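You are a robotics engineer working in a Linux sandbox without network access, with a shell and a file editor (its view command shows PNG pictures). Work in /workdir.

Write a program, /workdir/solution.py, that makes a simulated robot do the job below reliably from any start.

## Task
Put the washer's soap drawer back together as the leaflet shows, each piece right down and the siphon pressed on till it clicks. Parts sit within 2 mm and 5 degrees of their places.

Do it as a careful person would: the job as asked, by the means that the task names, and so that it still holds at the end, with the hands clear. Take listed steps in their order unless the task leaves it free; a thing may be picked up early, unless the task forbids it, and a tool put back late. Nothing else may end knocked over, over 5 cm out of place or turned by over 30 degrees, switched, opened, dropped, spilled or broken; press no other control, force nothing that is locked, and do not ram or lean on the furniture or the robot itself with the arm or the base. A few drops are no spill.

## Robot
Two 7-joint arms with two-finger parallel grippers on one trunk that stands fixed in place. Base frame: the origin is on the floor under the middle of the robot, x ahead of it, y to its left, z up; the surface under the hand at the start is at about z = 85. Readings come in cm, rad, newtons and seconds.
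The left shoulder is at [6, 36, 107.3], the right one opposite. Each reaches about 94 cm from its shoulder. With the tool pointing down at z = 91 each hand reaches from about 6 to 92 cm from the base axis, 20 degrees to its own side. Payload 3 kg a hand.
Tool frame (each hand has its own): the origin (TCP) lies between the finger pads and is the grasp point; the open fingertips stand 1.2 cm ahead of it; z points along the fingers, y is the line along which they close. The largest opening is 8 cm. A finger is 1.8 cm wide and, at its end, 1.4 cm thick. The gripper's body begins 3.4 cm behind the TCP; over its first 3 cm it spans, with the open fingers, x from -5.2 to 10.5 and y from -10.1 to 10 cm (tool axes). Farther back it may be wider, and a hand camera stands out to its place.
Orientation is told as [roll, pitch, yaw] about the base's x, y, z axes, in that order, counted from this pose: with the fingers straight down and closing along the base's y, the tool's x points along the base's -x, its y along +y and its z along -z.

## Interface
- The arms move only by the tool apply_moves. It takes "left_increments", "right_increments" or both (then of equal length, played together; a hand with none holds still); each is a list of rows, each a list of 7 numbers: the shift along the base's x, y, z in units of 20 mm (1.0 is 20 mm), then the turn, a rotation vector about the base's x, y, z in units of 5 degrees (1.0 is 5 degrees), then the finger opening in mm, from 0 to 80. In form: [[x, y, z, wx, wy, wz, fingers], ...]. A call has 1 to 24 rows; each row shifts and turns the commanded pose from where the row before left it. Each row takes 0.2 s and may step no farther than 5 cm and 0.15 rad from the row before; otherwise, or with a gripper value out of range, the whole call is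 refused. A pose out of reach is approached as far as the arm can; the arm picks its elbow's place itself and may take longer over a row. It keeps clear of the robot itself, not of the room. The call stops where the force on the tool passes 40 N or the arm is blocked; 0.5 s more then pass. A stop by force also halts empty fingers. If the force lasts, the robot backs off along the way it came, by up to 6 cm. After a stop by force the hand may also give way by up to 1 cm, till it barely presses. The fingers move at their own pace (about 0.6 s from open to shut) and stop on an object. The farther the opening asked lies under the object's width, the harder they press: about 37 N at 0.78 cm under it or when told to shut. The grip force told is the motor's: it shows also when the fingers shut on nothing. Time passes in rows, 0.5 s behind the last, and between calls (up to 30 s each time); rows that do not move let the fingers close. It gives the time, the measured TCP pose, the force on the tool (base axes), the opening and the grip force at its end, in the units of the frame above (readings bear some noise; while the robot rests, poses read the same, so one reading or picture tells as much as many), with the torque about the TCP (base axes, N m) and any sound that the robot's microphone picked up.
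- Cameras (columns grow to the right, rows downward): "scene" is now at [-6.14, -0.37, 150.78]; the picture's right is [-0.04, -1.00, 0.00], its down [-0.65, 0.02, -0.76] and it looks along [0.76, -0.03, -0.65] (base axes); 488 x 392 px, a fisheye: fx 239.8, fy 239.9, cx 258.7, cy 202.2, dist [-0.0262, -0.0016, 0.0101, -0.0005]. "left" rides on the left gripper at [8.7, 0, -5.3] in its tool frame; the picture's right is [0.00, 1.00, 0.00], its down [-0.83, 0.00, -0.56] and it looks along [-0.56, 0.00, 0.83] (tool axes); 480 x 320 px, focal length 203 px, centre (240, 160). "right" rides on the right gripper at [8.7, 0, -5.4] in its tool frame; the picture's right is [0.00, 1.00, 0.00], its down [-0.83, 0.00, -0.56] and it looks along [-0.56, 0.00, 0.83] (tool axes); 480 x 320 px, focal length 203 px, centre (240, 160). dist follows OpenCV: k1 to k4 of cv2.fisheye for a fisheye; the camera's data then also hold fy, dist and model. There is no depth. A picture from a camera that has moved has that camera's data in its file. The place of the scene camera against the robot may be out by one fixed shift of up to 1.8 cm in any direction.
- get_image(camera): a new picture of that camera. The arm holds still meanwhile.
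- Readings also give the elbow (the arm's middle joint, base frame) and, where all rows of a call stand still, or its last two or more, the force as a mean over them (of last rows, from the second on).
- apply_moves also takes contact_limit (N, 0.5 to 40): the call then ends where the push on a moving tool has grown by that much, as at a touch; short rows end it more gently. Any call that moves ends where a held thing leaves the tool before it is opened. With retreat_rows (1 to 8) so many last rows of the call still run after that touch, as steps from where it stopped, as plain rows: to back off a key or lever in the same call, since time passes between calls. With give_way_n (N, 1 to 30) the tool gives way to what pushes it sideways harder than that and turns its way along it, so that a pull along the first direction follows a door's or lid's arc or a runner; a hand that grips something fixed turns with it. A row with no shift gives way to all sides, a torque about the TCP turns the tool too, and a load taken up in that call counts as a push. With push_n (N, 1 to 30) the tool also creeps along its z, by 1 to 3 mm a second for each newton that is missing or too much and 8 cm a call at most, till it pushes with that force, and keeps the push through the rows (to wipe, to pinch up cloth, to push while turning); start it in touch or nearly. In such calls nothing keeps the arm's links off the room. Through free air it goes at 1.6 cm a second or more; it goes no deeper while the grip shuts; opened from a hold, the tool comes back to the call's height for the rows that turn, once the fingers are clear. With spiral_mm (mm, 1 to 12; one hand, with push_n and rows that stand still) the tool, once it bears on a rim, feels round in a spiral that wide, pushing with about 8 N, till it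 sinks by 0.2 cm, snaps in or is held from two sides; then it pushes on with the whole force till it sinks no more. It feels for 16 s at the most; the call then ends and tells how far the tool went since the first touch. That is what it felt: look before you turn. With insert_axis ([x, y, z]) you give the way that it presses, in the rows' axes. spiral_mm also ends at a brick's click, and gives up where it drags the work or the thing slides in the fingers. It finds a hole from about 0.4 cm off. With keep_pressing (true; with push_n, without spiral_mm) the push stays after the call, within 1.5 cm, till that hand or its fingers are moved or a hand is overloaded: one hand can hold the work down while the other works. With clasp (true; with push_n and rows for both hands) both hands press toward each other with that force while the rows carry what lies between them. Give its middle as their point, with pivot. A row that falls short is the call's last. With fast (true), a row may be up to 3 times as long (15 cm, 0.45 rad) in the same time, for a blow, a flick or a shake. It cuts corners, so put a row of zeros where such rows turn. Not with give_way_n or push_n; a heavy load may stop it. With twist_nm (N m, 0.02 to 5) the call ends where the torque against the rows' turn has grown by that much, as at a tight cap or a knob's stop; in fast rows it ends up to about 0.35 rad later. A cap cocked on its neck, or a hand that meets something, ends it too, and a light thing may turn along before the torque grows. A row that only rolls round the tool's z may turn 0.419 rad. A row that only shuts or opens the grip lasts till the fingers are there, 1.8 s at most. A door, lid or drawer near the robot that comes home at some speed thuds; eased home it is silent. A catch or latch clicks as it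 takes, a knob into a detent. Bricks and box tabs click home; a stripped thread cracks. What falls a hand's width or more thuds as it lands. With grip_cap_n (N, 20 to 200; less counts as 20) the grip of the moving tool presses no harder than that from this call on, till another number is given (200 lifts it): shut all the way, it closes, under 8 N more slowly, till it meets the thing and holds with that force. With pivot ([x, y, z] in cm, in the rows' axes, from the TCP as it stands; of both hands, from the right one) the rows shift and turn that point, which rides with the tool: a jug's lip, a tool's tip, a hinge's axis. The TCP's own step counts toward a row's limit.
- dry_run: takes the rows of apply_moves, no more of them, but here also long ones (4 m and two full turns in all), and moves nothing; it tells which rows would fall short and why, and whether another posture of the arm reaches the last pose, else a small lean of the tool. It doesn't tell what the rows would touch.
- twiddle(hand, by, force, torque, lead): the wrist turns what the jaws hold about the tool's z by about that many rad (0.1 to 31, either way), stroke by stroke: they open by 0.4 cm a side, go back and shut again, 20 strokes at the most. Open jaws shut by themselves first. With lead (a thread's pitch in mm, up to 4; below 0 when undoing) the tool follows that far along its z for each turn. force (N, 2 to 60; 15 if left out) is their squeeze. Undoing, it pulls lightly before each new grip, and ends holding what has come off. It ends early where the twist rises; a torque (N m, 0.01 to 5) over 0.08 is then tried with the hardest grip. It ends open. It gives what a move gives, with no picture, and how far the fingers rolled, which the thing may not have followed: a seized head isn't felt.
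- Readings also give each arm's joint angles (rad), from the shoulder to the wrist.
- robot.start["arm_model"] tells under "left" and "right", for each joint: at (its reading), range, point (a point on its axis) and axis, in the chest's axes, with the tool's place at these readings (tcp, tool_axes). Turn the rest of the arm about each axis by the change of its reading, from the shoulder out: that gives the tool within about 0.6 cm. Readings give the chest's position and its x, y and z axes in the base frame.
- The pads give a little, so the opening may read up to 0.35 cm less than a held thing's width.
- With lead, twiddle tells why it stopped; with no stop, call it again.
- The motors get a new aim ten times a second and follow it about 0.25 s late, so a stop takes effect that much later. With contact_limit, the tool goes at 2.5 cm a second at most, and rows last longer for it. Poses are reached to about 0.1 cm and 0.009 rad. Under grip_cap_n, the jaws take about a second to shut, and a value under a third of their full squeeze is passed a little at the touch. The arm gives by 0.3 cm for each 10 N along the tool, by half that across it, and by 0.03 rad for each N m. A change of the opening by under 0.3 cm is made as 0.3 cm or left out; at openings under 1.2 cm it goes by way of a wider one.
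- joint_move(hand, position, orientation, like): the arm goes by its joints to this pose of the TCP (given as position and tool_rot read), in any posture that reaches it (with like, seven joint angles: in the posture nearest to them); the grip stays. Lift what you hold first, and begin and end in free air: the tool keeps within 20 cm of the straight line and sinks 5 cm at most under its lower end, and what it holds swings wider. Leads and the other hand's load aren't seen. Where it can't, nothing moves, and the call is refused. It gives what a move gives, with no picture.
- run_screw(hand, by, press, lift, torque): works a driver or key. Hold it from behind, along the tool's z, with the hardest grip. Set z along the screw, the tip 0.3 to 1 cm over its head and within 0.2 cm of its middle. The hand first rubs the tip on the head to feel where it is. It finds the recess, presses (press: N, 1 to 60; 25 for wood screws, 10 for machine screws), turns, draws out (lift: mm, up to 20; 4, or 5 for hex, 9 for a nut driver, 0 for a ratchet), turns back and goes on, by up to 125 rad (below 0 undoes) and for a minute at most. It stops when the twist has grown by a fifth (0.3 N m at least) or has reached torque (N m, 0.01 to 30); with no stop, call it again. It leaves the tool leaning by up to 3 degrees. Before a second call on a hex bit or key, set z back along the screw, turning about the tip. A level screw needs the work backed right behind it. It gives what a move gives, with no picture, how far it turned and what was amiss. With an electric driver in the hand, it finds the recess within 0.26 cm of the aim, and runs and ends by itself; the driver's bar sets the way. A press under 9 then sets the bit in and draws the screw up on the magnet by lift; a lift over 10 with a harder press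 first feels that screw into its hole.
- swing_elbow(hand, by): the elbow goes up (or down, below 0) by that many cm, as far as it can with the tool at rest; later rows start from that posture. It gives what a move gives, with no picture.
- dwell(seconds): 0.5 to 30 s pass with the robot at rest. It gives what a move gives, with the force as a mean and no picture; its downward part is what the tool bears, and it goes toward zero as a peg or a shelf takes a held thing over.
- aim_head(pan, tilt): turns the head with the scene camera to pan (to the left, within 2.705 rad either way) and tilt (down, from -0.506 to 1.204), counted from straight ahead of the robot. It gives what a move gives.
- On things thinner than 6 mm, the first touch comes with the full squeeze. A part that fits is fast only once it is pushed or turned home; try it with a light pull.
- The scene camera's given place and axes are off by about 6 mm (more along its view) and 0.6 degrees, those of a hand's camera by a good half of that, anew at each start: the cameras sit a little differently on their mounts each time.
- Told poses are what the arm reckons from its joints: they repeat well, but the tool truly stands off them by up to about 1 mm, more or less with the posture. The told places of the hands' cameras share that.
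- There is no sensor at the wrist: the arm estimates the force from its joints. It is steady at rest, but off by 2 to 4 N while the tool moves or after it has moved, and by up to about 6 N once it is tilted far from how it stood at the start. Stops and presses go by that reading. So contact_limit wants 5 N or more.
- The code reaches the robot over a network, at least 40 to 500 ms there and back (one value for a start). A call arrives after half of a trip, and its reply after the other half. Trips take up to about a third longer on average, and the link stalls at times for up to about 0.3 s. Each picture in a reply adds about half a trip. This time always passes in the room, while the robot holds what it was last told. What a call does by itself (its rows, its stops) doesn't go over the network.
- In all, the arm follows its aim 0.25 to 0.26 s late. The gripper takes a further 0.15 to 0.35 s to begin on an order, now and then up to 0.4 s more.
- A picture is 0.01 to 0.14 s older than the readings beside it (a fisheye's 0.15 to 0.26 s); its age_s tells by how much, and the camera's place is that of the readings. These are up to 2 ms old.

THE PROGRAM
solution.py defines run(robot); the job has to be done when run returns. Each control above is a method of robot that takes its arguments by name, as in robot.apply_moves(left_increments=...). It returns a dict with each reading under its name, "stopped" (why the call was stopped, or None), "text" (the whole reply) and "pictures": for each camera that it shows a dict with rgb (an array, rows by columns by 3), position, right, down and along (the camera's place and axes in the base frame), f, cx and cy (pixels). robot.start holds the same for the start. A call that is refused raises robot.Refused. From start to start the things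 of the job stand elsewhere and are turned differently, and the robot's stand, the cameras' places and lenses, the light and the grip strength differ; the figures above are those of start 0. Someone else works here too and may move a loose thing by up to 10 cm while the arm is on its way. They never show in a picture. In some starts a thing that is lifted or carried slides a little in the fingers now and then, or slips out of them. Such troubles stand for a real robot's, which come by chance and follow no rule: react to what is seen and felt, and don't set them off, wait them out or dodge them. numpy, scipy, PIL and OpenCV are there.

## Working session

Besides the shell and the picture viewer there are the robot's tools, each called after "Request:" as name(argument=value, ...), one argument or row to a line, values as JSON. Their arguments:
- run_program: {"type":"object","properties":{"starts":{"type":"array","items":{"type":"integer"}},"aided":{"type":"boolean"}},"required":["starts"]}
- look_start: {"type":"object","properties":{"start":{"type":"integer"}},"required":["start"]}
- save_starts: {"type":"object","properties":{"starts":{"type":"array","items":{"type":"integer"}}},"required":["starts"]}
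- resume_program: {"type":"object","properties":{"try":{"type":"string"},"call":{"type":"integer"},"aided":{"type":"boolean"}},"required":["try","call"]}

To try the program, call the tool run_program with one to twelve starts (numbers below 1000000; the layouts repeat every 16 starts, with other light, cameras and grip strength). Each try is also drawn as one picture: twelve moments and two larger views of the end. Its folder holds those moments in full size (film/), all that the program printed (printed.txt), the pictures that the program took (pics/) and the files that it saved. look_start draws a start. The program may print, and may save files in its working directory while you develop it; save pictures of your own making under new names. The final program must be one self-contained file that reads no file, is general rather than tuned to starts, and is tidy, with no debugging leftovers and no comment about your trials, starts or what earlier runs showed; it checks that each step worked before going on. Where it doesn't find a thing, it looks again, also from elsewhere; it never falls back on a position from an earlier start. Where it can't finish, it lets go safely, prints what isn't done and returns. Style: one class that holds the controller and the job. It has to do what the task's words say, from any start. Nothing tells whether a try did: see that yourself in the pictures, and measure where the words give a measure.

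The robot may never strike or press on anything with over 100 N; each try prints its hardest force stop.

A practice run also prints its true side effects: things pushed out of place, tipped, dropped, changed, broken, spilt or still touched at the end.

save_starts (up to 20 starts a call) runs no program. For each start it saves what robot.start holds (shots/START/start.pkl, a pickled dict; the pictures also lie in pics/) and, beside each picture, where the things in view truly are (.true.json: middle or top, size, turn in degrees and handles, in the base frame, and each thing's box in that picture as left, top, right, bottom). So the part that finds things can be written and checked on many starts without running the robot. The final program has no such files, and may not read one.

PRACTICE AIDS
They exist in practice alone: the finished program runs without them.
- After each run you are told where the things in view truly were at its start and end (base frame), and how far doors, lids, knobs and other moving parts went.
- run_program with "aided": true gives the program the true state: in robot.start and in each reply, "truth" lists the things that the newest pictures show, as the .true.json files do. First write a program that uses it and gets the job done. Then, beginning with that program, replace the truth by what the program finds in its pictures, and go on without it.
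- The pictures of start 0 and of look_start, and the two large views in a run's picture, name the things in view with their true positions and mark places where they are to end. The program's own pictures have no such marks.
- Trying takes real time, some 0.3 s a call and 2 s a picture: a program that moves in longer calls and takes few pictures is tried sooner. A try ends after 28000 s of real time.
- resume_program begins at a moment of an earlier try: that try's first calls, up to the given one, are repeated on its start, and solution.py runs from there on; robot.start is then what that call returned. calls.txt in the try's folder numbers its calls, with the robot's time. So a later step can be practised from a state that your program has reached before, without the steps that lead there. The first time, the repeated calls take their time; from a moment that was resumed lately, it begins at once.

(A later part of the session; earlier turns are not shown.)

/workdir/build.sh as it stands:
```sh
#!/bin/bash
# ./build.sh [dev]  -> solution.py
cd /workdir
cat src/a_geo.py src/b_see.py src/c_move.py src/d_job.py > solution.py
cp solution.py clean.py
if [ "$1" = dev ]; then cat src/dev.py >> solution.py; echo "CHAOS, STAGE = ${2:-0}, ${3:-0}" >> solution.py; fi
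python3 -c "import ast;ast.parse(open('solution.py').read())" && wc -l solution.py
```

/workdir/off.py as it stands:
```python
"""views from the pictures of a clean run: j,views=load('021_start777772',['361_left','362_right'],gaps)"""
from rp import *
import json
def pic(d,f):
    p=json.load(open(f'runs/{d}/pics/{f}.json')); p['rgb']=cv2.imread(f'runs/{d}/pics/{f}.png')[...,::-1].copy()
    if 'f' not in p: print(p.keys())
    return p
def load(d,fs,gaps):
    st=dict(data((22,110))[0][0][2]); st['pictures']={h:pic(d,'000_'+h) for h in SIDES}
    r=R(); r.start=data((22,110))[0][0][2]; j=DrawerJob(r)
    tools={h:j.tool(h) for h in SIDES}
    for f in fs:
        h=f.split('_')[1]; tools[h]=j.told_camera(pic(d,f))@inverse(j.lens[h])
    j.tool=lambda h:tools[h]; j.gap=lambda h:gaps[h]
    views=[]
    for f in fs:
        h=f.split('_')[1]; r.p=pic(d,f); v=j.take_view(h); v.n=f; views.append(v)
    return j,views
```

Request:
run_program(
  starts=[6001,6018,6035,6052,6188,6205,6222,6239,6256,6171],
)

```text
start 6001: the program ran to its end; ended at 802 s after 447 calls; force stops 0; side effects: none; picture: runs/035_start6001/film.png
truly, at the start (base frame, cm): liquid gate middle [75.3, 21.5, 89.4], turned -90.0 degrees; drawer divider middle [83.8, 21.5, 89.4], turned -90.0 degrees; softener cover middle [75.2, -11.9, 87.3], turned -46.0 degrees; drawer front middle [81.3, 28.7, 89.6], turned -49.0 degrees; softener siphon middle [81.5, -20.8, 87.0], turned 6.0 degrees; button blank middle [76.0, -43.0, 85.9], turned -90.0 degrees; button blank middle [76.0, -47.0, 85.9], turned -90.0 degrees; belt buckle middle [80.5, -44.0, 85.7], turned -90.0 degrees; button tray middle [78.0, -47.0, 86.2], turned -90.0 degrees; laundry brush middle [76.0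, 43.0, 87.1], turned -80.0 degrees; button blank middle [76.0, -51.0, 85.9], turned -90.0 degrees; button press lever middle [104.3, -10.1, 114.2], turned to -0.0 degrees (shut 0.0, open 45.0); belt buckle middle [80.5, -50.0, 85.7], turned -90.0 degrees
truly, at the end (base frame, cm): liquid gate middle [78.1, 1.2, 89.8], turned -90.0 degrees; drawer divider middle [83.5, 4.7, 89.8], turned -90.0 degrees; softener cover middle [83.4, -0.4, 91.7], turned -90.0 degrees; drawer front middle [80.5, 15.2, 89.8], turned -90.0 degrees; softener siphon middle [83.5, -2.5, 90.1], turned 113.0 degrees; laundry brush middle [76.0, 43.0, 87.1], turned -80.0 degrees; button blank middle [76.0, -43.0, 85.9], turned -90.0 degrees; button blank middle [76.0, -47.0, 85.9], turned -90.0 degrees; laundry soap bar middle [76.0, 60.0, 86.7], turned -75.0 degrees; button blank middle [76.0, -51.0, 85.9], turned -90.0 degrees; button tray middle [78.0, -47.0, 86.2], turned -90.0 degrees; belt buckle middle [80.5, -44.0, 85.7], turned -90.0 degrees; belt buckle middle [80.5, -50.0, 85.7], turned -90.0 degrees; ink pad middle [76.5, -63.0, 85.8], turned -90.0 degrees
truly, parts that move: button press lever turns from 0 (shut) to 45 (open) degrees: -0 at the start, -0 to -0 on the way, -0 at the end; press ram slides from 0 (shut) to 52 (open) mm: -0 at the start, -0 to -0 on the way, -0 at the end; ultrasonic timer turns from 0 (shut) to 270 (open) degrees: 0 at the start, 0 to 0 on the way, 0 at the end; till key 1 slides from 0 (shut) to 3 (open) mm: -0 at the start, -0 to -0 on the way, -0 at the end; sealer arm turns from -28 (shut) to 0 (open) degrees: -28 at the start, -28 to -28 on the way, -28 at the end; printer switch turns from 0 (shut) to 50 (open) degrees: -0 at the start,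 -0 to -0 on the way, -0 at the end
Setback: the siphon has slipped out of the fingers.
Setback: the cover has slipped out of the fingers.
Setback: not where it was: cover.
The drawer is back together.

start 6018: the program ran to its end; ended at 560 s after 313 calls; force stops 0; side effects: none; picture: runs/035_start6018/film.png
truly, at the start (base frame, cm): liquid gate middle [65.3, 21.5, 89.4], turned -90.0 degrees; drawer divider middle [73.8, 21.5, 89.4], turned -90.0 degrees; softener cover middle [64.1, -22.9, 87.2], turned -51.0 degrees; drawer front middle [72.5, 28.9, 89.6], turned -56.0 degrees; softener siphon middle [78.9, -4.5, 87.0], turned 86.0 degrees; laundry brush middle [66.0, 43.0, 87.1], turned -80.0 degrees; button press lever middle [94.3, -10.1, 114.2], turned to -0.0 degrees (shut 0.0, open 45.0); soap drawer shell middle [70.5, 4.8, 88.6], turned -90.0 degrees; drawer kit board middle [70.5, 6.0, 86.2], turned -90.0 degrees; leaflet middle [86.7, 20.0, 99.7], turned -90.0 degrees; press ram middle [95.0, -7.0, 99.8], slid to -0.0 (shut 0.0, open 5.2); laundry soap bar middle [66.0, 60.0, 86.7], turned -75.0 degrees; button blank middle [66.0, -43.0, 85.9], turned -90.0 degrees
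truly, at the end (base frame, cm): liquid gate middle [68.2, 1.3, 89.8], turned -90.0 degrees; drawer divider middle [73.5, 4.8, 89.8], turned -89.0 degrees; softener cover middle [73.5, -0.3, 91.7], turned -90.0 degrees; drawer front middle [70.5, 15.3, 89.8], turned -90.0 degrees; softener siphon middle [73.5, -2.4, 90.1], turned -176.0 degrees; laundry brush middle [66.0, 43.0, 87.1], turned -80.0 degrees; button blank middle [66.0, -43.0, 85.9], turned -90.0 degrees; laundry soap bar middle [66.0, 60.0, 86.7], turned -75.0 degrees; button blank middle [66.0, -47.0, 85.9], turned -90.0 degrees; button tray middle [68.0, -47.0, 86.2], turned -90.0 degrees; button blank middle [66.0, -51.0, 85.9], turned -90.0 degrees; belt buckle middle [70.5, -44.0, 85.7], turned -90.0 degrees; belt buckle middle [70.5, -50.0, 85.7], turned -90.0 degrees; ink pad middle [66.5, -63.0, 85.8], turned -90.0 degrees; plastic jug middle [68.0, 75.9, 91.3], turned 90.0 degrees
truly, parts that move: button press lever turns from 0 (shut) to 45 (open) degrees: -0 at the start, -0 to -0 on the way, -0 at the end; press ram slides from 0 (shut) to 52 (open) mm: -0 at the start, -0 to -0 on the way, -0 at the end; laundry scale tare button slides from 0 (shut) to 2 (open) mm: -0 at the start, -0 to -0 on the way, -0 at the end; ultrasonic timer turns from 0 (shut) to 270 (open) degrees: 0 at the start, 0 to 0 on the way, 0 at the end; till key 3 slides from 0 (shut) to 3 (open) mm: -0 at the start, -0 to -0 on the way, -0 at the end; sealer arm turns from -28 (shut) to 0 (open) degrees: -28 at the start, -28 to -28 on the way, -28 at the end; printer switch turns from 0 (shut) to 50 (open) degrees: -0 at the start, -0 to -0 on the way, -0 at the end
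The drawer is back together.

start 6035: the program ran to its end; ended at 1294 s after 710 calls; force stops 0; side effects: none; picture: runs/035_start6035/film.png
truly, at the start (base frame, cm): liquid gate middle [65.3, 11.5, 89.4], turned -90.0 degrees; drawer divider middle [73.8, 11.5, 89.4], turned -90.0 degrees; softener cover middle [63.3, -31.2, 87.4], turned 46.0 degrees; drawer front middle [62.3, 20.7, 89.6], turned -68.0 degrees; softener siphon middle [87.3, -27.5, 85.9], turned -11.0 degrees; laundry brush middle [66.0, 33.0, 87.1], turned -80.0 degrees; leaflet middle [86.7, 10.0, 99.7], turned -90.0 degrees; soap drawer shell middle [70.5, -5.2, 88.6], turned -90.0 degrees; drawer kit board middle [70.5, -4.0, 86.2], turned -90.0 degrees; button press lever middle [94.3, -20.1, 114.2], turned to -0.0 degrees (shut 0.0, open 45.0)
truly, at the end (base frame, cm): liquid gate middle [68.3, -8.7, 89.8], turned -89.0 degrees; drawer divider middle [73.6, -5.2, 89.8], turned -89.0 degrees; softener cover middle [73.7, -10.3, 91.7], turned -90.0 degrees; drawer front middle [70.5, 5.3, 89.8], turned -90.0 degrees; softener siphon middle [73.6, -12.4, 90.1], turned 124.0 degrees; laundry brush middle [66.0, 33.0, 87.1], turned -80.0 degrees; button blank middle [66.0, -53.0, 85.9], turned -90.0 degrees; laundry soap bar middle [66.0, 50.0, 86.7], turned -75.0 degrees; button blank middle [66.0, -57.0, 85.9], turned -90.0 degrees; button tray middle [68.0, -57.0, 86.2], turned -90.0 degrees; button blank middle [66.0, -61.0, 85.9], turned -90.0 degrees; belt buckle middle [70.5, -54.0, 85.7], turned -90.0 degrees; belt buckle middle [70.5, -60.0, 85.7], turned -90.0 degrees; ink pad middle [66.5, -73.0, 85.8], turned -90.0 degrees; plastic jug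 middle [68.0, 65.9, 91.3], turned 90.0 degrees
truly, parts that move: button press lever turns from 0 (shut) to 45 (open) degrees: -0 at the start, -0 to -0 on the way, -0 at the end; laundry scale tare button slides from 0 (shut) to 2 (open) mm: -0 at the start, -0 to -0 on the way, -0 at the end; press ram slides from 0 (shut) to 52 (open) mm: -0 at the start, -0 to -0 on the way, -0 at the end; ultrasonic timer turns from 0 (shut) to 270 (open) degrees: 0 at the start, 0 to 0 on the way, 0 at the end; sealer arm turns from -28 (shut) to 0 (open) degrees: -28 at the start, -28 to -28 on the way, -28 at the end; printer switch turns from 0 (shut) to 50 (open) degrees: -0 at the start, -0 to -0 on the way, -0 at the end; till drawer slides from 0 (shut) to 140 (open) mm: 0 at the start, 0 to 0 on the way, 0 at the end; till key 1 slides from 0 (shut) to 3 (open) mm: -0 at the start, -0 to -0 on the way, -0 at the end
Setback: the siphon has slipped out of the fingers.
Setback: the siphon has slipped out of the fingers.
Setback: the right hand missed the siphon.
Setback: the siphon has slipped out of the fingers.
Setback: the siphon has slipped out of the fingers.
Setback: the cover has slipped out of the fingers.
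Setback: the front has slipped out of the fingers.
The drawer is back together.

start 6052: the program ran to its end; ended at 833 s after 363 calls; force stops 0; side effects: none; picture: runs/035_start6052/film.png
truly, at the start (base frame, cm): liquid gate middle [60.3, 6.5, 89.4], turned -90.0 degrees; drawer divider middle [68.8, 6.5, 89.4], turned -90.0 degrees; softener cover middle [64.8, -35.1, 87.3], turned -104.0 degrees; drawer front middle [54.7, 10.0, 89.4], turned -86.0 degrees; softener siphon middle [73.6, -24.4, 87.0], turned 134.0 degrees; laundry brush middle [61.0, 28.0, 87.1], turned -80.0 degrees; leaflet middle [81.7, 5.0, 99.7], turned -90.0 degrees; laundry soap bar middle [61.0, 45.0, 86.7], turned -75.0 degrees; button press lever middle [89.3, -25.1, 114.2], turned to -0.0 degrees (shut 0.0, open 45.0); print key middle [91.0, 32.0, 95.7], slid to -0.0 (shut 0.0, open 0.3); button blank middle [61.0, -58.0, 85.9], turned -90.0 degrees; printer switch middle [91.3, 38.0, 96.5], turned to -0.0 degrees (shut 0.0, open 50.0); belt buckle middle [65.5, -59.0, 85.7], turned -90.0 degrees; soap drawer shell middle [65.5, -10.2, 88.6], turned -90.0 degrees; button blank middle [61.0, -62.0, 85.9], turned -90.0 degrees; drawer kit board middle [65.5, -9.0, 86.2], turned -90.0 degrees
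truly, at the end (base frame, cm): liquid gate middle [63.1, -13.7, 89.8], turned 90.0 degrees; drawer divider middle [68.5, -10.2, 89.8], turned -90.0 degrees; softener cover middle [68.4, -15.6, 91.7], turned -90.0 degrees; drawer front middle [65.4, 0.2, 89.8], turned -90.0 degrees; softener siphon middle [68.5, -17.4, 90.1], turned -38.0 degrees; laundry brush middle [61.0, 28.0, 87.1], turned -80.0 degrees; button blank middle [61.0, -58.0, 85.9], turned -90.0 degrees; button blank middle [61.0, -62.0, 85.9], turned -90.0 degrees; laundry soap bar middle [61.0, 45.0, 86.7], turned -75.0 degrees; button tray middle [63.0, -62.0, 86.2], turned -90.0 degrees; button blank middle [61.0, -66.0, 85.9], turned -90.0 degrees; belt buckle middle [65.5, -59.0, 85.7], turned -90.0 degrees; belt buckle middle [65.5, -65.0, 85.7], turned -90.0 degrees; ink pad middle [61.5, -78.0, 85.8], turned -90.0 degrees; plastic jug middle [63.0, 60.9, 91.3], turned 90.0 degrees; ultrasonic timer middle [85.7, -46.5, 89.6], turned to 0.0 degrees (shut 0.0, open 270.0)
truly, parts that move: button press lever turns from 0 (shut) to 45 (open) degrees: -0 at the start, -0 to -0 on the way, -0 at the end; print key slides from 0 (shut) to 3 (open) mm: -0 at the start, -0 to -0 on the way, -0 at the end; printer switch turns from 0 (shut) to 50 (open) degrees: -0 at the start, -0 to -0 on the way, -0 at the end; press ram slides from 0 (shut) to 52 (open) mm: -0 at the start, -0 to -0 on the way, -0 at the end; laundry scale tare button slides from 0 (shut) to 2 (open) mm: -0 at the start, -0 to -0 on the way, -0 at the end; ultrasonic timer turns from 0 (shut) to 270 (open) degrees: 0 at the start, 0 to 0 on the way, 0 at the end; sealer arm turns from -28 (shut) to 0 (open) degrees: -28 at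 the start, -28 to -28 on the way, -28 at the end; sealer heat dial turns from 0 (shut) to 240 (open) degrees: 0 at the start, 0 to 0 on the way, 0 at the end
Setback: not where it was: siphon.
The drawer is back together.

start 6188: the program ran to its end; ended at 959 s after 463 calls; force stops 0; side effects: none; picture: runs/035_start6188/film.png
truly, at the start (base frame, cm): liquid gate middle [60.3, 11.5, 89.4], turned -90.0 degrees; drawer divider middle [68.8, 11.5, 89.4], turned -90.0 degrees; softener cover middle [62.3, -30.1, 87.3], turned 41.0 degrees; drawer front middle [65.4, 8.4, 89.6], turned -94.0 degrees; softener siphon middle [71.5, -18.6, 87.0], turned -130.0 degrees; leaflet middle [81.7, 10.0, 99.7], turned -90.0 degrees; laundry brush middle [61.0, 33.0, 87.1], turned -80.0 degrees; print key middle [91.0, 37.0, 95.7], slid to -0.0 (shut 0.0, open 0.3); soap drawer shell middle [65.5, -5.2, 88.6], turned -90.0 degrees; drawer kit board middle [65.5, -4.0, 86.2], turned -90.0 degrees; laundry soap bar middle [61.0, 50.0, 86.7], turned -75.0 degrees; button press lever middle [89.3, -20.1, 114.2], turned to -0.0 degrees (shut 0.0, open 45.0); button blank middle [61.0, -53.0, 85.9], turned -90.0 degrees
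truly, at the end (base frame, cm): liquid gate middle [63.2, -8.6, 89.8], turned 91.0 degrees; drawer divider middle [68.6, -5.1, 89.8], turned -89.0 degrees; softener cover middle [68.6, -10.2, 91.7], turned -89.0 degrees; drawer front middle [65.5, 5.4, 89.8], turned -90.0 degrees; softener siphon middle [68.6, -12.3, 90.1], turned -60.0 degrees; laundry brush middle [61.0, 33.0, 87.1], turned -80.0 degrees; button blank middle [61.0, -53.0, 85.9], turned -90.0 degrees; laundry soap bar middle [61.0, 50.0, 86.7], turned -75.0 degrees; button blank middle [61.0, -57.0, 85.9], turned -90.0 degrees; button tray middle [63.0, -57.0, 86.2], turned -90.0 degrees; button blank middle [61.0, -61.0, 85.9], turned -90.0 degrees; belt buckle middle [65.5, -54.0, 85.7], turned -90.0 degrees; belt buckle middle [65.5, -60.0, 85.7], turned -90.0 degrees; ink pad middle [61.5, -73.0, 85.8], turned -90.0 degrees; plastic jug middle [63.0, 65.9, 91.3], turned 90.0 degrees; ultrasonic timer middle [85.7, -41.5, 89.6], turned to 0.0 degrees (shut 0.0, open 270.0)
truly, parts that move: print key slides from 0 (shut) to 3 (open) mm: -0 at the start, -0 to -0 on the way, -0 at the end; button press lever turns from 0 (shut) to 45 (open) degrees: -0 at the start, -0 to -0 on the way, -0 at the end; laundry scale tare button slides from 0 (shut) to 2 (open) mm: -0 at the start, -0 to -0 on the way, -0 at the end; press ram slides from 0 (shut) to 52 (open) mm: -0 at the start, -0 to -0 on the way, -0 at the end; ultrasonic timer turns from 0 (shut) to 270 (open) degrees: 0 at the start, 0 to 0 on the way, 0 at the end; sealer arm turns from -28 (shut) to 0 (open) degrees: -28 at the start, -28 to -28 on the way, -28 at the end
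Setback: the left hand missed the siphon.
Setback: the cover has slipped out of the fingers.
Setback: the fingers missed the cover.
The drawer is back together.

start 6205: the program ran to its end; ended at 685 s after 354 calls; force stops 0; side effects: none; picture: runs/035_start6205/film.png
truly, at the start (base frame, cm): liquid gate middle [60.3, 11.5, 89.4], turned -90.0 degrees; drawer divider middle [68.8, 11.5, 89.4], turned -90.0 degrees; softener cover middle [58.2, -26.2, 87.3], turned 95.0 degrees; drawer front middle [69.3, 23.4, 89.6], turned 6.0 degrees; softener siphon middle [74.6, -14.2, 87.0], turned -18.0 degrees; soap drawer shell middle [65.5, -5.2, 88.6], turned -90.0 degrees; laundry brush middle [61.0, 33.0, 87.1], turned -80.0 degrees; drawer kit board middle [65.5, -4.0, 86.2], turned -90.0 degrees; button press lever middle [89.3, -20.1, 114.2], turned to -0.0 degrees (shut 0.0, open 45.0); leaflet middle [81.7, 10.0, 99.7], turned -90.0 degrees; button blank middle [61.0, -53.0, 85.9], turned -90.0 degrees; press ram middle [90.0, -17.0, 99.8], slid to -0.0 (shut 0.0, open 5.2); belt buckle middle [65.5, -54.0, 85.7], turned -90.0 degrees; button blank middle [61.0, -57.0, 85.9], turned -90.0 degrees; button tray middle [63.0, -57.0, 86.2], turned -90.0 degrees; ultrasonic timer middle [85.7, -41.5, 89.6], turned to 0.0 degrees (shut 0.0, open 270.0)
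truly, at the end (base frame, cm): liquid gate middle [63.2, -8.6, 89.8], turned -90.0 degrees; drawer divider middle [68.5, -5.1, 89.8], turned -90.0 degrees; softener cover middle [68.5, -10.2, 91.7], turned -90.0 degrees; drawer front middle [65.5, 5.4, 89.8], turned -90.0 degrees; softener siphon middle [68.5, -12.3, 90.1], turned 169.0 degrees; laundry brush middle [61.0, 33.0, 87.1], turned -80.0 degrees; button blank middle [61.0, -53.0, 85.9], turned -90.0 degrees; laundry soap bar middle [61.0, 50.0, 86.7], turned -75.0 degrees; button blank middle [61.0, -57.0, 85.9], turned -90.0 degrees; button tray middle [63.0, -57.0, 86.2], turned -90.0 degrees; button blank middle [61.0, -61.0, 85.9], turned -90.0 degrees; belt buckle middle [65.5, -54.0, 85.7], turned -90.0 degrees; belt buckle middle [65.5, -60.0, 85.7], turned -90.0 degrees; ink pad middle [61.5, -73.0, 85.8], turned -90.0 degrees; plastic jug middle [63.0, 65.9, 91.3], turned 90.0 degrees; ultrasonic timer middle [85.7, -41.5, 89.6], turned to 0.0 degrees (shut 0.0, open 270.0)
truly, parts that move: button press lever turns from 0 (shut) to 45 (open) degrees: -0 at the start, -0 to -0 on the way, -0 at the end; press ram slides from 0 (shut) to 52 (open) mm: -0 at the start, -0 to -0 on the way, -0 at the end; ultrasonic timer turns from 0 (shut) to 270 (open) degrees: 0 at the start, 0 to 0 on the way, 0 at the end; laundry scale tare button slides from 0 (shut) to 2 (open) mm: -0 at the start, -0 to -0 on the way, -0 at the end; sealer arm turns from -28 (shut) to 0 (open) degrees: -28 at the start, -28 to -28 on the way, -28 at the end
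Setback: the fingers missed the siphon.
The drawer is back together.

start 6222: the program ran to its end; ended at 661 s after 330 calls; force stops 0; side effects: none; picture: runs/035_start6222/film.png
truly, at the start (base frame, cm): liquid gate middle [65.3, 11.5, 89.4], turned -90.0 degrees; drawer divider middle [73.8, 11.5, 89.4], turned -90.0 degrees; softener cover middle [62.9, -24.4, 87.3], turned -111.0 degrees; drawer front middle [63.7, 18.2, 89.6], turned 115.0 degrees; softener siphon middle [79.3, -26.2, 87.0], turned 3.0 degrees; laundry brush middle [66.0, 33.0, 87.1], turned -80.0 degrees; leaflet middle [86.7, 10.0, 99.7], turned -90.0 degrees; soap drawer shell middle [70.5, -5.2, 88.6], turned -90.0 degrees; drawer kit board middle [70.5, -4.0, 86.2], turned -90.0 degrees; button blank middle [66.0, -53.0, 85.9], turned -90.0 degrees; button press lever middle [94.3, -20.1, 114.2], turned to -0.0 degrees (shut 0.0, open 45.0); laundry soap bar middle [66.0, 50.0, 86.7], turned -75.0 degrees
truly, at the end (base frame, cm): liquid gate middle [68.2, -8.8, 89.8], turned -90.0 degrees; drawer divider middle [73.6, -5.3, 89.8], turned -90.0 degrees; softener cover middle [73.6, -10.4, 91.7], turned -90.0 degrees; drawer front middle [70.6, 5.2, 89.8], turned -90.0 degrees; softener siphon middle [73.6, -12.4, 90.1], turned 138.0 degrees; laundry brush middle [66.0, 33.0, 87.1], turned -80.0 degrees; button blank middle [66.0, -53.0, 85.9], turned -90.0 degrees; laundry soap bar middle [66.0, 50.0, 86.7], turned -75.0 degrees; button blank middle [66.0, -57.0, 85.9], turned -90.0 degrees; button tray middle [68.0, -57.0, 86.2], turned -90.0 degrees; button blank middle [66.0, -61.0, 85.9], turned -90.0 degrees; belt buckle middle [70.5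, -54.0, 85.7], turned -90.0 degrees; belt buckle middle [70.5, -60.0, 85.7], turned -90.0 degrees; ink pad middle [66.5, -73.0, 85.8], turned -90.0 degrees; plastic jug middle [68.0, 65.9, 91.3], turned 90.0 degrees
truly, parts that move: button press lever turns from 0 (shut) to 45 (open) degrees: -0 at the start, -0 to -0 on the way, -0 at the end; laundry scale tare button slides from 0 (shut) to 2 (open) mm: -0 at the start, -0 to -0 on the way, -0 at the end; press ram slides from 0 (shut) to 52 (open) mm: -0 at the start, -0 to -0 on the way, -0 at the end; ultrasonic timer turns from 0 (shut) to 270 (open) degrees: 0 at the start, 0 to 0 on the way, 0 at the end; sealer arm turns from -28 (shut) to 0 (open) degrees: -28 at the start, -28 to -28 on the way, -28 at the end; printer switch turns from 0 (shut) to 50 (open) degrees: -0 at the start, -0 to -0 on the way, -0 at the end
Setback: the siphon is not to be made out between the fingers.
The drawer is back together.

start 6239: the program ran to its end; ended at 696 s after 387 calls; force stops 0; side effects: none; picture: runs/035_start6239/film.png
truly, at the start (base frame, cm): liquid gate middle [60.3, 16.5, 89.4], turned -90.0 degrees; drawer divider middle [68.8, 16.5, 89.4], turned -90.0 degrees; softener cover middle [70.3, -27.7, 87.2], turned -16.0 degrees; drawer front middle [61.4, 19.5, 89.6], turned 92.0 degrees; softener siphon middle [60.9, -15.2, 87.0], turned 130.0 degrees; button press lever middle [89.3, -15.1, 114.2], turned to -0.0 degrees (shut 0.0, open 45.0); laundry brush middle [61.0, 38.0, 87.1], turned -80.0 degrees; button blank middle [61.0, -48.0, 85.9], turned -90.0 degrees; belt buckle middle [65.5, -49.0, 85.7], turned -90.0 degrees; ultrasonic timer middle [85.7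, -36.5, 89.6], turned to 0.0 degrees (shut 0.0, open 270.0); button blank middle [61.0, -52.0, 85.9], turned -90.0 degrees; button tray middle [63.0, -52.0, 86.2], turned -90.0 degrees; press ram middle [90.0, -12.0, 99.8], slid to -0.0 (shut 0.0, open 5.2); belt buckle middle [65.5, -55.0, 85.7], turned -90.0 degrees; button blank middle [61.0, -56.0, 85.9], turned -90.0 degrees; soap drawer shell middle [65.5, -0.2, 88.6], turned -90.0 degrees
truly, at the end (base frame, cm): liquid gate middle [63.2, -3.8, 89.8], turned -90.0 degrees; drawer divider middle [68.4, -0.2, 89.8], turned -90.0 degrees; softener cover middle [68.5, -5.5, 91.7], turned -89.0 degrees; drawer front middle [65.5, 10.3, 89.8], turned -90.0 degrees; softener siphon middle [68.5, -7.4, 90.1], turned -178.0 degrees; laundry brush middle [61.0, 38.0, 87.1], turned -80.0 degrees; button blank middle [61.0, -48.0, 85.9], turned -90.0 degrees; button blank middle [61.0, -52.0, 85.9], turned -90.0 degrees; button tray middle [63.0, -52.0, 86.2], turned -90.0 degrees; laundry soap bar middle [61.0, 55.0, 86.7], turned -75.0 degrees; button blank middle [61.0, -56.0, 85.9], turned -90.0 degrees; belt buckle middle [65.5, -49.0, 85.7], turned -90.0 degrees; belt buckle middle [65.5, -55.0, 85.7], turned -90.0 degrees; ink pad middle [61.5, -68.0, 85.8], turned -90.0 degrees; plastic jug middle [63.0, 70.9, 91.3], turned 90.0 degrees; paid stamp middle [61.0, -78.0, 88.9], turned -90.0 degrees
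truly, parts that move: button press lever turns from 0 (shut) to 45 (open) degrees: -0 at the start, -0 to -0 on the way, -0 at the end; ultrasonic timer turns from 0 (shut) to 270 (open) degrees: 0 at the start, 0 to 0 on the way, 0 at the end; press ram slides from 0 (shut) to 52 (open) mm: -0 at the start, -0 to -0 on the way, -0 at the end; laundry scale tare button slides from 0 (shut) to 2 (open) mm: -0 at the start, -0 to -0 on the way, -0 at the end; sealer arm turns from -28 (shut) to 0 (open) degrees: -28 at the start, -28 to -28 on the way, -28 at the end; till drawer slides from 0 (shut) to 140 (open) mm: 0 at the start, 0 to 0 on the way, 0 at the end
The drawer is back together.

start 6256: the program ran to its end; ended at 498 s after 344 calls; force stops 1, the hardest at 54 N; side effects: none; picture: runs/035_start6256/film.png
truly, at the start (base frame, cm): liquid gate middle [50.3, 11.5, 89.4], turned -90.0 degrees; drawer divider middle [58.8, 11.5, 89.4], turned -90.0 degrees; softener cover middle [66.2, -31.9, 86.8], turned 20.0 degrees; drawer front middle [49.9, 19.7, 89.6], turned 135.0 degrees; softener siphon middle [53.3, -24.9, 87.0], turned 168.0 degrees; button press lever middle [79.3, -20.1, 114.2], turned to -0.0 degrees (shut 0.0, open 45.0); laundry brush middle [51.0, 33.0, 87.1], turned -80.0 degrees; leaflet middle [71.7, 10.0, 99.7], turned -90.0 degrees; press ram middle [80.0, -17.0, 99.8], slid to -0.0 (shut 0.0, open 5.2); button blank middle [51.0, -53.0, 85.9], turned -90.0 degrees; ultrasonic timer middle [75.7, -41.5, 89.6], turned to 0.0 degrees (shut 0.0, open 270.0); belt buckle middle [55.5, -54.0, 85.7], turned -90.0 degrees; soap drawer shell middle [55.5, -5.2, 88.6], turned -90.0 degrees; button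 blank middle [51.0, -57.0, 85.9], turned -90.0 degrees; button tray middle [53.0, -57.0, 86.2], turned -90.0 degrees; drawer kit board middle [55.5, -4.0, 86.2], turned -90.0 degrees
truly, at the end (base frame, cm): liquid gate middle [53.0, -8.4, 89.8], turned -90.0 degrees; drawer divider middle [58.3, -4.9, 89.8], turned -90.0 degrees; softener cover middle [66.3, -31.9, 86.8], turned 21.0 degrees; softener siphon middle [54.7, -25.8, 87.0], turned -142.0 degrees; soap drawer shell middle [55.4, -5.0, 88.6], turned -90.0 degrees; drawer kit board middle [55.5, -4.0, 86.2], turned -90.0 degrees; button blank middle [51.0, -53.0, 85.9], turned -90.0 degrees; button blank middle [51.0, -57.0, 85.9], turned -90.0 degrees; button tray middle [53.0, -57.0, 86.2], turned -90.0 degrees; button blank middle [51.0, -61.0, 85.9], turned -90.0 degrees; belt buckle middle [55.5, -54.0, 85.7], turned -90.0 degrees; press ram middle [80.0, -17.0, 99.8], slid to -0.0 (shut 0.0, open 5.2); belt buckle middle [55.5, -60.0, 85.7], turned -90.0 degrees; button press lever middle [79.3, -20.1, 114.2], turned to -0.0 degrees (shut 0.0, open 45.0); ultrasonic timer middle [75.7, -41.5, 89.6], turned to 0.0 degrees (shut 0.0, open 270.0); ink pad middle [51.5, -73.0, 85.8], turned -90.0 degrees
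truly, parts that move: button press lever turns from 0 (shut) to 45 (open) degrees: -0 at the start, -0 to -0 on the way, -0 at the end; press ram slides from 0 (shut) to 52 (open) mm: -0 at the start, -0 to -0 on the way, -0 at the end; ultrasonic timer turns from 0 (shut) to 270 (open) degrees: 0 at the start, 0 to 0 on the way, 0 at the end; laundry scale tare button slides from 0 (shut) to 2 (open) mm: -0 at the start, -0 to -0 on the way, -0 at the end; print key slides from 0 (shut) to 3 (open) mm: -0 at the start, -0 to -0 on the way, -0 at the end; sealer arm turns from -28 (shut) to 0 (open) degrees: -28 at the start, -28 to -28 on the way, -28 at the end
Setback: not where it was: siphon.
Setback: the left hand was stopped: stopped in row 8 (left hand): the force on the tool passed its limit at 54 N (the readings are from after the stop); the commanded pose is now the measured one.
Setback: the left hand was stopped: out of reach.
Setback: the left hand has no free way.
Setback: the left hand has no free way.
Setback: the left hand has no free way.
Setback: the left hand has no free way.
Setback: the left hand has no free way.
Setback: the left hand has no free way.
Setback: the left hand has no free way.
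Setback: the left hand has no free way.
Setback: the left hand has no free way.
Setback: the left hand has no free way.
Setback: the left hand has no free way.
Setback: the left hand has no free way.
Setback: the left hand has no free way.
Setback: the left hand has no free way.
Setback: the left hand has no free way.
Setback: the left hand has no free way.
Setback: the left hand has no free way.
Setback: the left hand has no free way.
Setback: the left hand has no free way.
Setback: the left hand has no free way.
Setback: the left hand has no free way.
Setback: the left hand has no free way.
Setback: the left hand has no free way.
Setback: the left hand has no free way.
Setback: the left hand has no free way.
Setback: the left hand has no free way.
Setback: the left hand has no free way.
Setback: the left hand has no free way.
Setback: the left hand has no free way.
Setback: the left hand has no free way.
Setback: the left hand has no free way.
Setback: the left hand has no free way.
Setback: the left hand has no free way.
Setback: the left hand has no free way.
Setback: the left hand has no free way.
Setback: the left hand has no free way.
Setback: the left hand has no free way.
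Setback: the left hand has no free way.
Setback: the left hand has no free way.
Setback: the left hand has no free way.
Setback: the left hand has no free way.
Setback: the left hand has no free way.
Setback: the left hand has no free way.
Giving up: no way was found to fit the siphon.
Setback: the left hand has no free way.
Setback: the left hand has no free way.
Not done: siphon, cover, front.

start 6171: the program ran to its end; ended at 595 s after 321 calls; force stops 0; side effects: none; picture: runs/035_start6171/film.png
truly, at the start (base frame, cm): liquid gate middle [55.3, 16.5, 89.4], turned -90.0 degrees; drawer divider middle [63.8, 16.5, 89.4], turned -90.0 degrees; softener cover middle [54.7, -17.4, 87.3], turned 178.0 degrees; drawer front middle [60.7, 21.8, 89.6], turned -73.0 degrees; softener siphon middle [61.7, -25.1, 87.0], turned -149.0 degrees; leaflet middle [76.7, 15.0, 99.7], turned -90.0 degrees; button press lever middle [84.3, -15.1, 114.2], turned to -0.0 degrees (shut 0.0, open 45.0); laundry brush middle [56.0, 38.0, 87.1], turned -80.0 degrees; print key middle [86.0, 42.0, 95.7], slid to -0.0 (shut 0.0, open 0.3); press ram middle [85.0, -12.0, 99.8], slid to -0.0 (shut 0.0, open 5.2); printer switch middle [86.3, 48.0, 96.5], turned to -0.0 degrees (shut 0.0, open 50.0); soap drawer shell middle [60.5, -0.2, 88.6], turned -90.0 degrees; drawer kit board middle [60.5, 1.0, 86.2], turned -90.0 degrees; laundry soap bar middle [56.0, 55.0, 86.7], turned -75.0 degrees
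truly, at the end (base frame, cm): liquid gate middle [58.3, -3.8, 89.8], turned -90.0 degrees; drawer divider middle [63.6, -0.3, 89.8], turned -90.0 degrees; softener cover middle [63.6, -5.4, 91.7], turned -90.0 degrees; drawer front middle [60.5, 10.2, 89.8], turned -90.0 degrees; softener siphon middle [63.6, -7.5, 90.1], turned -147.0 degrees; laundry brush middle [56.0, 38.0, 87.1], turned -80.0 degrees; button blank middle [56.0, -48.0, 85.9], turned -90.0 degrees; laundry soap bar middle [56.0, 55.0, 86.7], turned -75.0 degrees; button blank middle [56.0, -52.0, 85.9], turned -90.0 degrees; button tray middle [58.0, -52.0, 86.2], turned -90.0 degrees; button blank middle [56.0, -56.0, 85.9], turned -90.0 degrees; belt buckle middle [60.5, -49.0, 85.7], turned -90.0 degrees; belt buckle middle [60.5, -55.0, 85.7], turned -90.0 degrees; ink pad middle [56.5, -68.0, 85.8], turned -90.0 degrees; plastic jug middle [58.0, 70.9, 91.3], turned 90.0 degrees; ultrasonic timer middle [80.7, -36.5, 89.6], turned to 0.0 degrees (shut 0.0, open 270.0)
truly, parts that move: button press lever turns from 0 (shut) to 45 (open) degrees: -0 at the start, -0 to -0 on the way, -0 at the end; print key slides from 0 (shut) to 3 (open) mm: -0 at the start, -0 to -0 on the way, -0 at the end; press ram slides from 0 (shut) to 52 (open) mm: -0 at the start, -0 to -0 on the way, -0 at the end; printer switch turns from 0 (shut) to 50 (open) degrees: -0 at the start, -0 to -0 on the way, -0 at the end; laundry scale tare button slides from 0 (shut) to 2 (open) mm: -0 at the start, -0 to -0 on the way, -0 at the end; ultrasonic timer turns from 0 (shut) to 270 (open) degrees: 0 at the start, 0 to 0 on the way, 0 at the end; sealer arm turns from -28 (shut) to 0 (open) degrees: -28 at the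 start, -28 to -28 on the way, -28 at the end; till key 1 slides from 0 (shut) to 3 (open) mm: -0 at the start, -0 to -0 on the way, -0 at the end
The drawer is back together.
```

```bash
cd /workdir; cat cl.py q5.py; ls runs/035_start6256 runs/035_start6256/pics | tr '\n' ' ' | cut -c1-1800; grep -n "54 N\|out of reach" runs/035_start6256/calls.txt | cut -c1-300 | head
```

```text
"""python3 cl.py RUNDIR from to: compact call list of a clean run"""
import re,glob,sys
d='runs/'+sys.argv[1]
calls=[l.split() for l in open(d+'/calls.txt')]
pics=sorted((int(f.split('/')[-1].split('_')[0]),f.split('_')[-1][0]) for f in glob.glob(d+'/pics/*.png'))[3:]
k=0;out=[];t0=0
for c in calls:
    t=float(c[1]); n=int(c[0])
    if c[3]=='get_image': s=f'| {c[0]}[{pics[k][0]}{pics[k][1]}]'; k+=1
    elif c[3]=='apply_moves': s=f'{t-t0:.1f}'
    else: s=(c[0]+':' if c[3][0]!='d' else '')+c[3][:3]+''.join(c[4:])[:12]
    if int(sys.argv[2])<=n<=int(sys.argv[3]): out.append(s)
    t0=t
print(' '.join(out))
import sys,json
from off import *
d=sys.argv[1]; fs=[f[:-1]+{'l':'_left','r':'_right'}[f[-1]] for f in sys.argv[2:]]
ims=[]
for f in fs:
    j,v=load(d,[f],{'left':8,'right':8}); h=f.split('_')[1]
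    print(f,j.posture(h,j.tool(h)),'easy',round(j.easy_yaw(h,j.tool(h))),'stretch',round(np.linalg.norm(j.wrist(h,j.tool(h))-j.shoulder[h]),1))
    im=cv2.resize(np.ascontiguousarray(v[0].picture['rgb'][::-1,::-1,::-1][10:290,70:410]),None,fx=1.4,fy=1.4,interpolation=cv2.INTER_CUBIC)
    cv2.putText(im,f,(4,14),0,.5,(0,255,255),1); ims.append(im)
sheet(ims,3)
runs/035_start6256: calls.txt film film.png pics printed.txt solution.py  runs/035_start6256/pics: 000_left.json 000_left.png 000_right.json 000_right.png 000_scene.json 000_scene.png 008_scene.json 008_scene.png 014_right.json 014_right.png 020_left.json 020_left.png 024_left.json 024_left.png 029_left.json 029_left.png 032_left.json 032_left.png 038_left.json 038_left.png 042_left.json 042_left.png 048_right.json 048_right.png 052_right.json 052_right.png 056_right.json 056_right.png 059_right.json 059_right.png 064_right.json 064_right.png 068_right.json 068_right.png 076_left.json 076_left.png 096_right.json 096_right.png 097_left.json 097_left.png 112_left.json 112_left.png 116_left.json 116_left.png 120_left.json 120_left.png 127_left.json 127_left.png 143_right.json 143_right.png 144_left.json 144_left.png 157_left.json 157_left.png 161_left.json 161_left.png 165_left.json 165_left.png 174_right.json 174_right.png 180_right.json 180_right.png 184_right.json 184_right.png 188_right.json 188_right.png 192_right.json 192_right.png 201_right.json 201_right.png 218_left.json 218_left.png 219_right.json 219_right.png 234_left.json 234_left.png 235_right.json 235_right.png 
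```

View /workdir/runs/035_start6256/film.png

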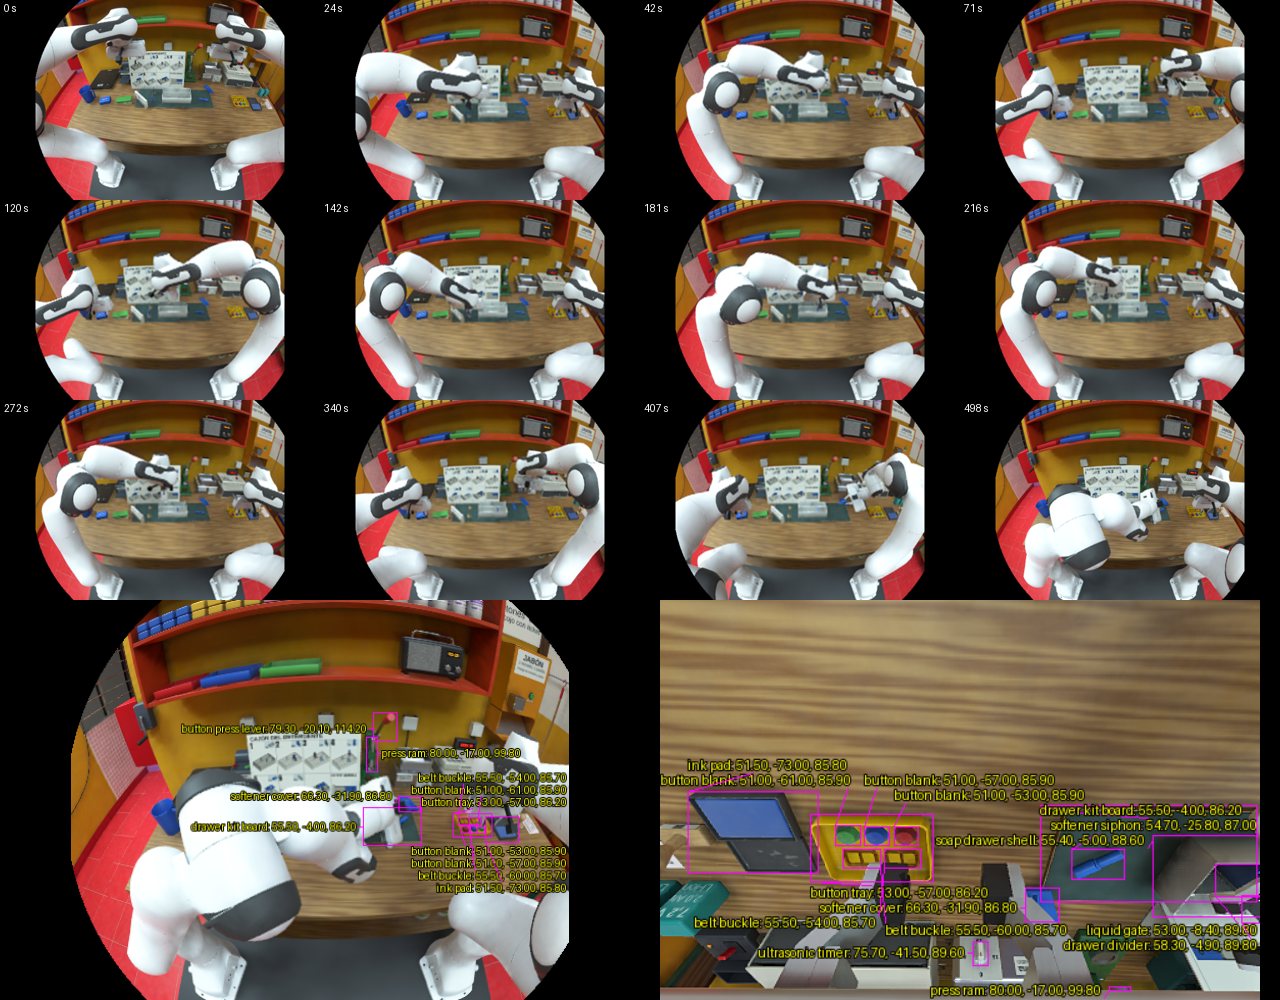

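```bash
cd /workdir && python3 cl.py 035_start6256 190 290; sed -n 236,262p runs/035_start6256/calls.txt | cut -c1-200; python3 q5.py 035_start6256 201r 218l 219r 234l 235r; cat res.py; ls runs/035_start6256/film
```

```text
5.8 2.2 dry 5.4 1.9 dry 6.3 2.5 1.3 | 199[234l] | 200[235r] 2.9 1.3 dry dry dry dry dry dry dry dry dry dry dry dry dry dry dry dry dry dry dry dry dry dry dry dry dry dry dry dry dry dry dry dry dry dry dry dry dry dry dry dry dry dry dry dry dry dry dry dry dry dry dry dry dry dry dry dry dry dry dry dry dry dry dry dry dry dry dry dry dry dry dry dry dry dry dry dry dry dry dry dry dry dry dry dry dry dry dry dry
236 438.5 s dry_run
237 438.9 s dry_run
238 439.3 s dry_run
239 439.7 s dry_run
240 440.1 s dry_run
241 440.5 s dry_run
242 440.9 s dry_run
243 441.3 s dry_run
244 441.6 s dry_run
245 442.0 s dry_run
246 442.4 s dry_run
247 442.8 s dry_run
248 443.2 s dry_run
249 443.6 s dry_run
250 444.0 s dry_run
251 444.4 s dry_run
252 444.8 s dry_run
253 445.2 s dry_run
254 445.6 s dry_run
255 446.0 s dry_run
256 446.4 s dry_run
257 446.8 s dry_run
258 447.1 s dry_run
259 447.5 s dry_run
260 447.9 s dry_run
261 448.3 s dry_run
262 448.6 s dry_run
201_right [ 57.47 -23.32  94.28   7.64   0.77   9.49] easy 59 stretch 44.5
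218_left [ 54.34 -20.34  99.65 -30.44  -0.02 -99.31] easy -94 stretch 58.8
219_right [ 53.79 -28.87  91.81  29.87  -0.    85.22] easy 53 stretch 39.2
234_left [ 48.09 -19.74 100.43 -41.9  -47.77 -93.61] easy -98 stretch 47.7
235_right [ 55.75 -28.96  96.17  62.87  -0.42 133.36] easy 53 stretch 42.3
"""python3 res.py RUN START CALL [chaos]: dev build that resumes at the picture taken at CALL"""
import sys,os,pickle,base64
r,s,n=map(int,sys.argv[1:4]); d='runs/%03d_start%d'%(r,s)
os.system('./build.sh dev '+(sys.argv[4] if len(sys.argv)>4 else '0'))
snaps=pickle.load(open(d+'/snaps.pkl','rb')); log=pickle.load(open(d+'/log.pkl','rb'))
assert n in snaps,[k for k in snaps if abs(k-n)<20]
open('solution.py','a').write('RESUME = %r\n'%base64.b64encode(pickle.dumps((log[0][2],pickle.loads(snaps[n]),n))))
first=next(st for st in (pickle.loads(b)[1] for b in snaps.values()) if st.get('site') is not None)
open('solution.py','a').write('STAND = np.array(%r)\n'%first['places']['shell'].tolist())
00_0s.png
01_24s.png
02_42s.png
03_71s.png
04_120s.png
05_142s.png
06_181s.png
07_216s.png
08_272s.png
09_340s.png
10_407s.png
11_498s.png
```

```bash
cd /workdir && cat src/dev.py | head -120
```

```text
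# ======== DEV ONLY ========
import pickle, time, traceback
NAMES = {"liquid gate": "gate", "drawer divider": "divider", "softener siphon": "siphon", "softener cover": "cover",
         "drawer front": "front", "soap drawer shell": "shell", "drawer kit board": "mat"}
CENTRE = {"gate": (0, 0, 3.3), "divider": (0, 0, 3.3), "siphon": (0, 0, 3.4), "cover": (0, 0, 1.25),
          "front": (0, -0.35, 3.5), "shell": (0, 0, 2.5), "mat": (0, 0, 0.15)}
RESUME = None
STAND = None
np.set_printoptions(precision=2, suppress=True, linewidth=200)


class Recorder:
    def __init__(self, robot):
        self.r, self.start, self.Refused = robot, robot.start, robot.Refused
        self.log, self.truth, self.n, self.snaps = [("start", {}, robot.start)], {}, 0, {}

    def __getattr__(self, name):
        def call(**k):
            o = getattr(self.r, name)(**k)
            self.n += 1
            self.log.append((name, k, o))
            for t in o.get("truth") or []:
                if t["name"] in NAMES:
                    self.truth[NAMES[t["name"]]] = dict(t, n=self.n)
            if name == "dry_run" and "short" in o["text"]:
                print("   dry:", o["text"][:160].replace("\n", " "))
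            if name == "apply_moves":
                extra = [l for l in o["text"].split("\n") if l.split(":")[0].split("_")[0] not in
                         ("time", "left", "right", "chest position", "chest axes", "head pan, tilt") and "allow a turn" not in l and l.strip()]
                h = "left" if "left_increments" in k else "right"
                if extra or "contact_limit" in k:
                    print(f"   #{self.n} {h} {o[h + '_position']} F{o[h + '_force']} gap {o[h + '_finger_gap']}", " | ".join(extra)[:170])
            return o
        return call


class Dev(DrawerJob):
    def versus(self, name, pose=None):
        pose = self.places.get(name) if pose is None else pose
        if pose is None:
            return f"{name}: unknown"
        c, t = carry(pose, CENTRE[name]), self.robot.truth.get(name)
        s = f"{name} {c} yaw {heading(-pose[:3, 1]):.1f} tilt {np.degrees(np.arccos(np.clip(pose[2, 2], -1, 1))):.1f}"
        if t:
            s += f" | err {c - t['centre']} yaw {t['yaw']} tilt {t['tilt']} age {self.robot.n - t['n']}"
        return s

    def take_view(self, camera):
        view = super().take_view(camera)
        view.n = self.robot.n
        state = {k: v for k, v in vars(self).items() if k not in ("robot", "state", "survey")}
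        self.robot.snaps[view.n] = pickle.dumps((camera, state, dict(self.state, pictures=None), dict(self.robot.truth)))
        return view

    def best_fit(self, name, poses, views, *a, **k):
        pose, agreement = super().best_fit(name, poses, views, *a, **k)
        print(f"   #{self.robot.n} fit {len(poses)}x{len(views)} {agreement:.2f}", self.versus(name, pose) if pose is not None else name)
        return pose, agreement

    def calibrate(self, views):
        super().calibrate(views)
        print("  mounts", {h: np.r_[e[:3], np.degrees(e[3:])] for h, e in self.mount_error.items()}, self.gain)
        for name in self.places:
            print("    ", self.versus(name), f"{self.agreement(name, self.places[name], views):.2f}")

    def measure_hold(self, views, with_shell):
        before = self.held.grasp.pose
        super().measure_hold(views, with_shell)
        d = inverse(self.held.grasp.pose) @ before
        print("   hold change", d[:3, 3], np.degrees(rotation_vector(d)), "|", self.versus(self.held.name))
        if with_shell:
            print("        ", self.versus("shell"), f"{self.agreement('shell', self.places['shell'], views):.2f}")

    def pick(self, way):
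        print(f"#{self.robot.n} t={self.state['time']:.0f} PICK {way.name} {way.hand} cost {way.cost:.1f} open {way.opening:.1f} w {way.grasp.width}",
              self.posture(way.hand, self.places[way.name] @ way.grasp.pose), "in piece", way.grasp.pose[:3, 3], way.grasp.pose[:3, 2])
        super().pick(way)

    def hand_over(self, second, meeting):
        print(f"#{self.robot.n} t={self.state['time']:.0f} HANDOVER", self.posture(self.held.hand, meeting @ self.held.grasp.pose),
              self.posture(OTHER[self.held.hand], meeting @ second.pose))
        super().hand_over(second, meeting)

    def insert(self, seat, opening):
        if STAGE and self.held.name == "front" and not hasattr(self, "staged"):
            self.staged, hand = True, self.held.hand
            print(f"#{self.robot.n} t={self.state['time']:.0f} CHAOS drop front at staged")
            self.park(OTHER[hand])
            self.go(hand, self.places["mat"] @ shift(0, 11.2, 2.0) @ turn(x=-30) @ self.held.grasp.pose)
            self.set_fingers(hand, 4.0)
            self.move(hand, shift(z=5) @ self.aim[hand])
            self.set_fingers(hand, 0.0)
            self.play(hand, [self.aim[hand]] * 3)
        print(f"#{self.robot.n} t={self.state['time']:.0f} INSERT {self.held.name} {self.held.hand}", self.posture(self.held.hand, self.seat(self.held.name) @ seat @ self.held.grasp.pose), opening, f'tilt {np.degrees(np.arccos(min(seat[2,2],1))):.0f}')
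        super().insert(seat, opening)

    def lower(self, hand, home, slack):
        n = self.robot.n
        r = super().lower(hand, home, slack)
        print(f"#{self.robot.n} LOWERED {r} calls {self.robot.n - n} off", (self.tool(hand) - home)[:3, 3])
        return r

    def lay_aside(self, *a, **k):
        print(f"#{self.robot.n} t={self.state['time']:.0f} ASIDE {self.held.name}")
        super().lay_aside(*a, **k)

    def slide(self, way):
        print(f"#{self.robot.n} t={self.state['time']:.0f} SLIDE {way.name} {way.hand} {way.slide} pressed {way.touch.pressed} open {way.touch.width}",
              self.posture(way.hand, way.touch.pose))
        super().slide(way)

    def draw_back(self):
        print(f"#{self.robot.n} t={self.state['time']:.0f} DRAWBACK", self.versus("shell"))
        super().draw_back()
        print("   now", self.versus("shell"), "stand", self.stand[:3, 3])

    def untwist(self, hand):
        print(f"#{self.robot.n} t={self.state['time']:.0f} UNTWIST {hand}", np.degrees(self.state[f"{hand}_joint angles"]))
```

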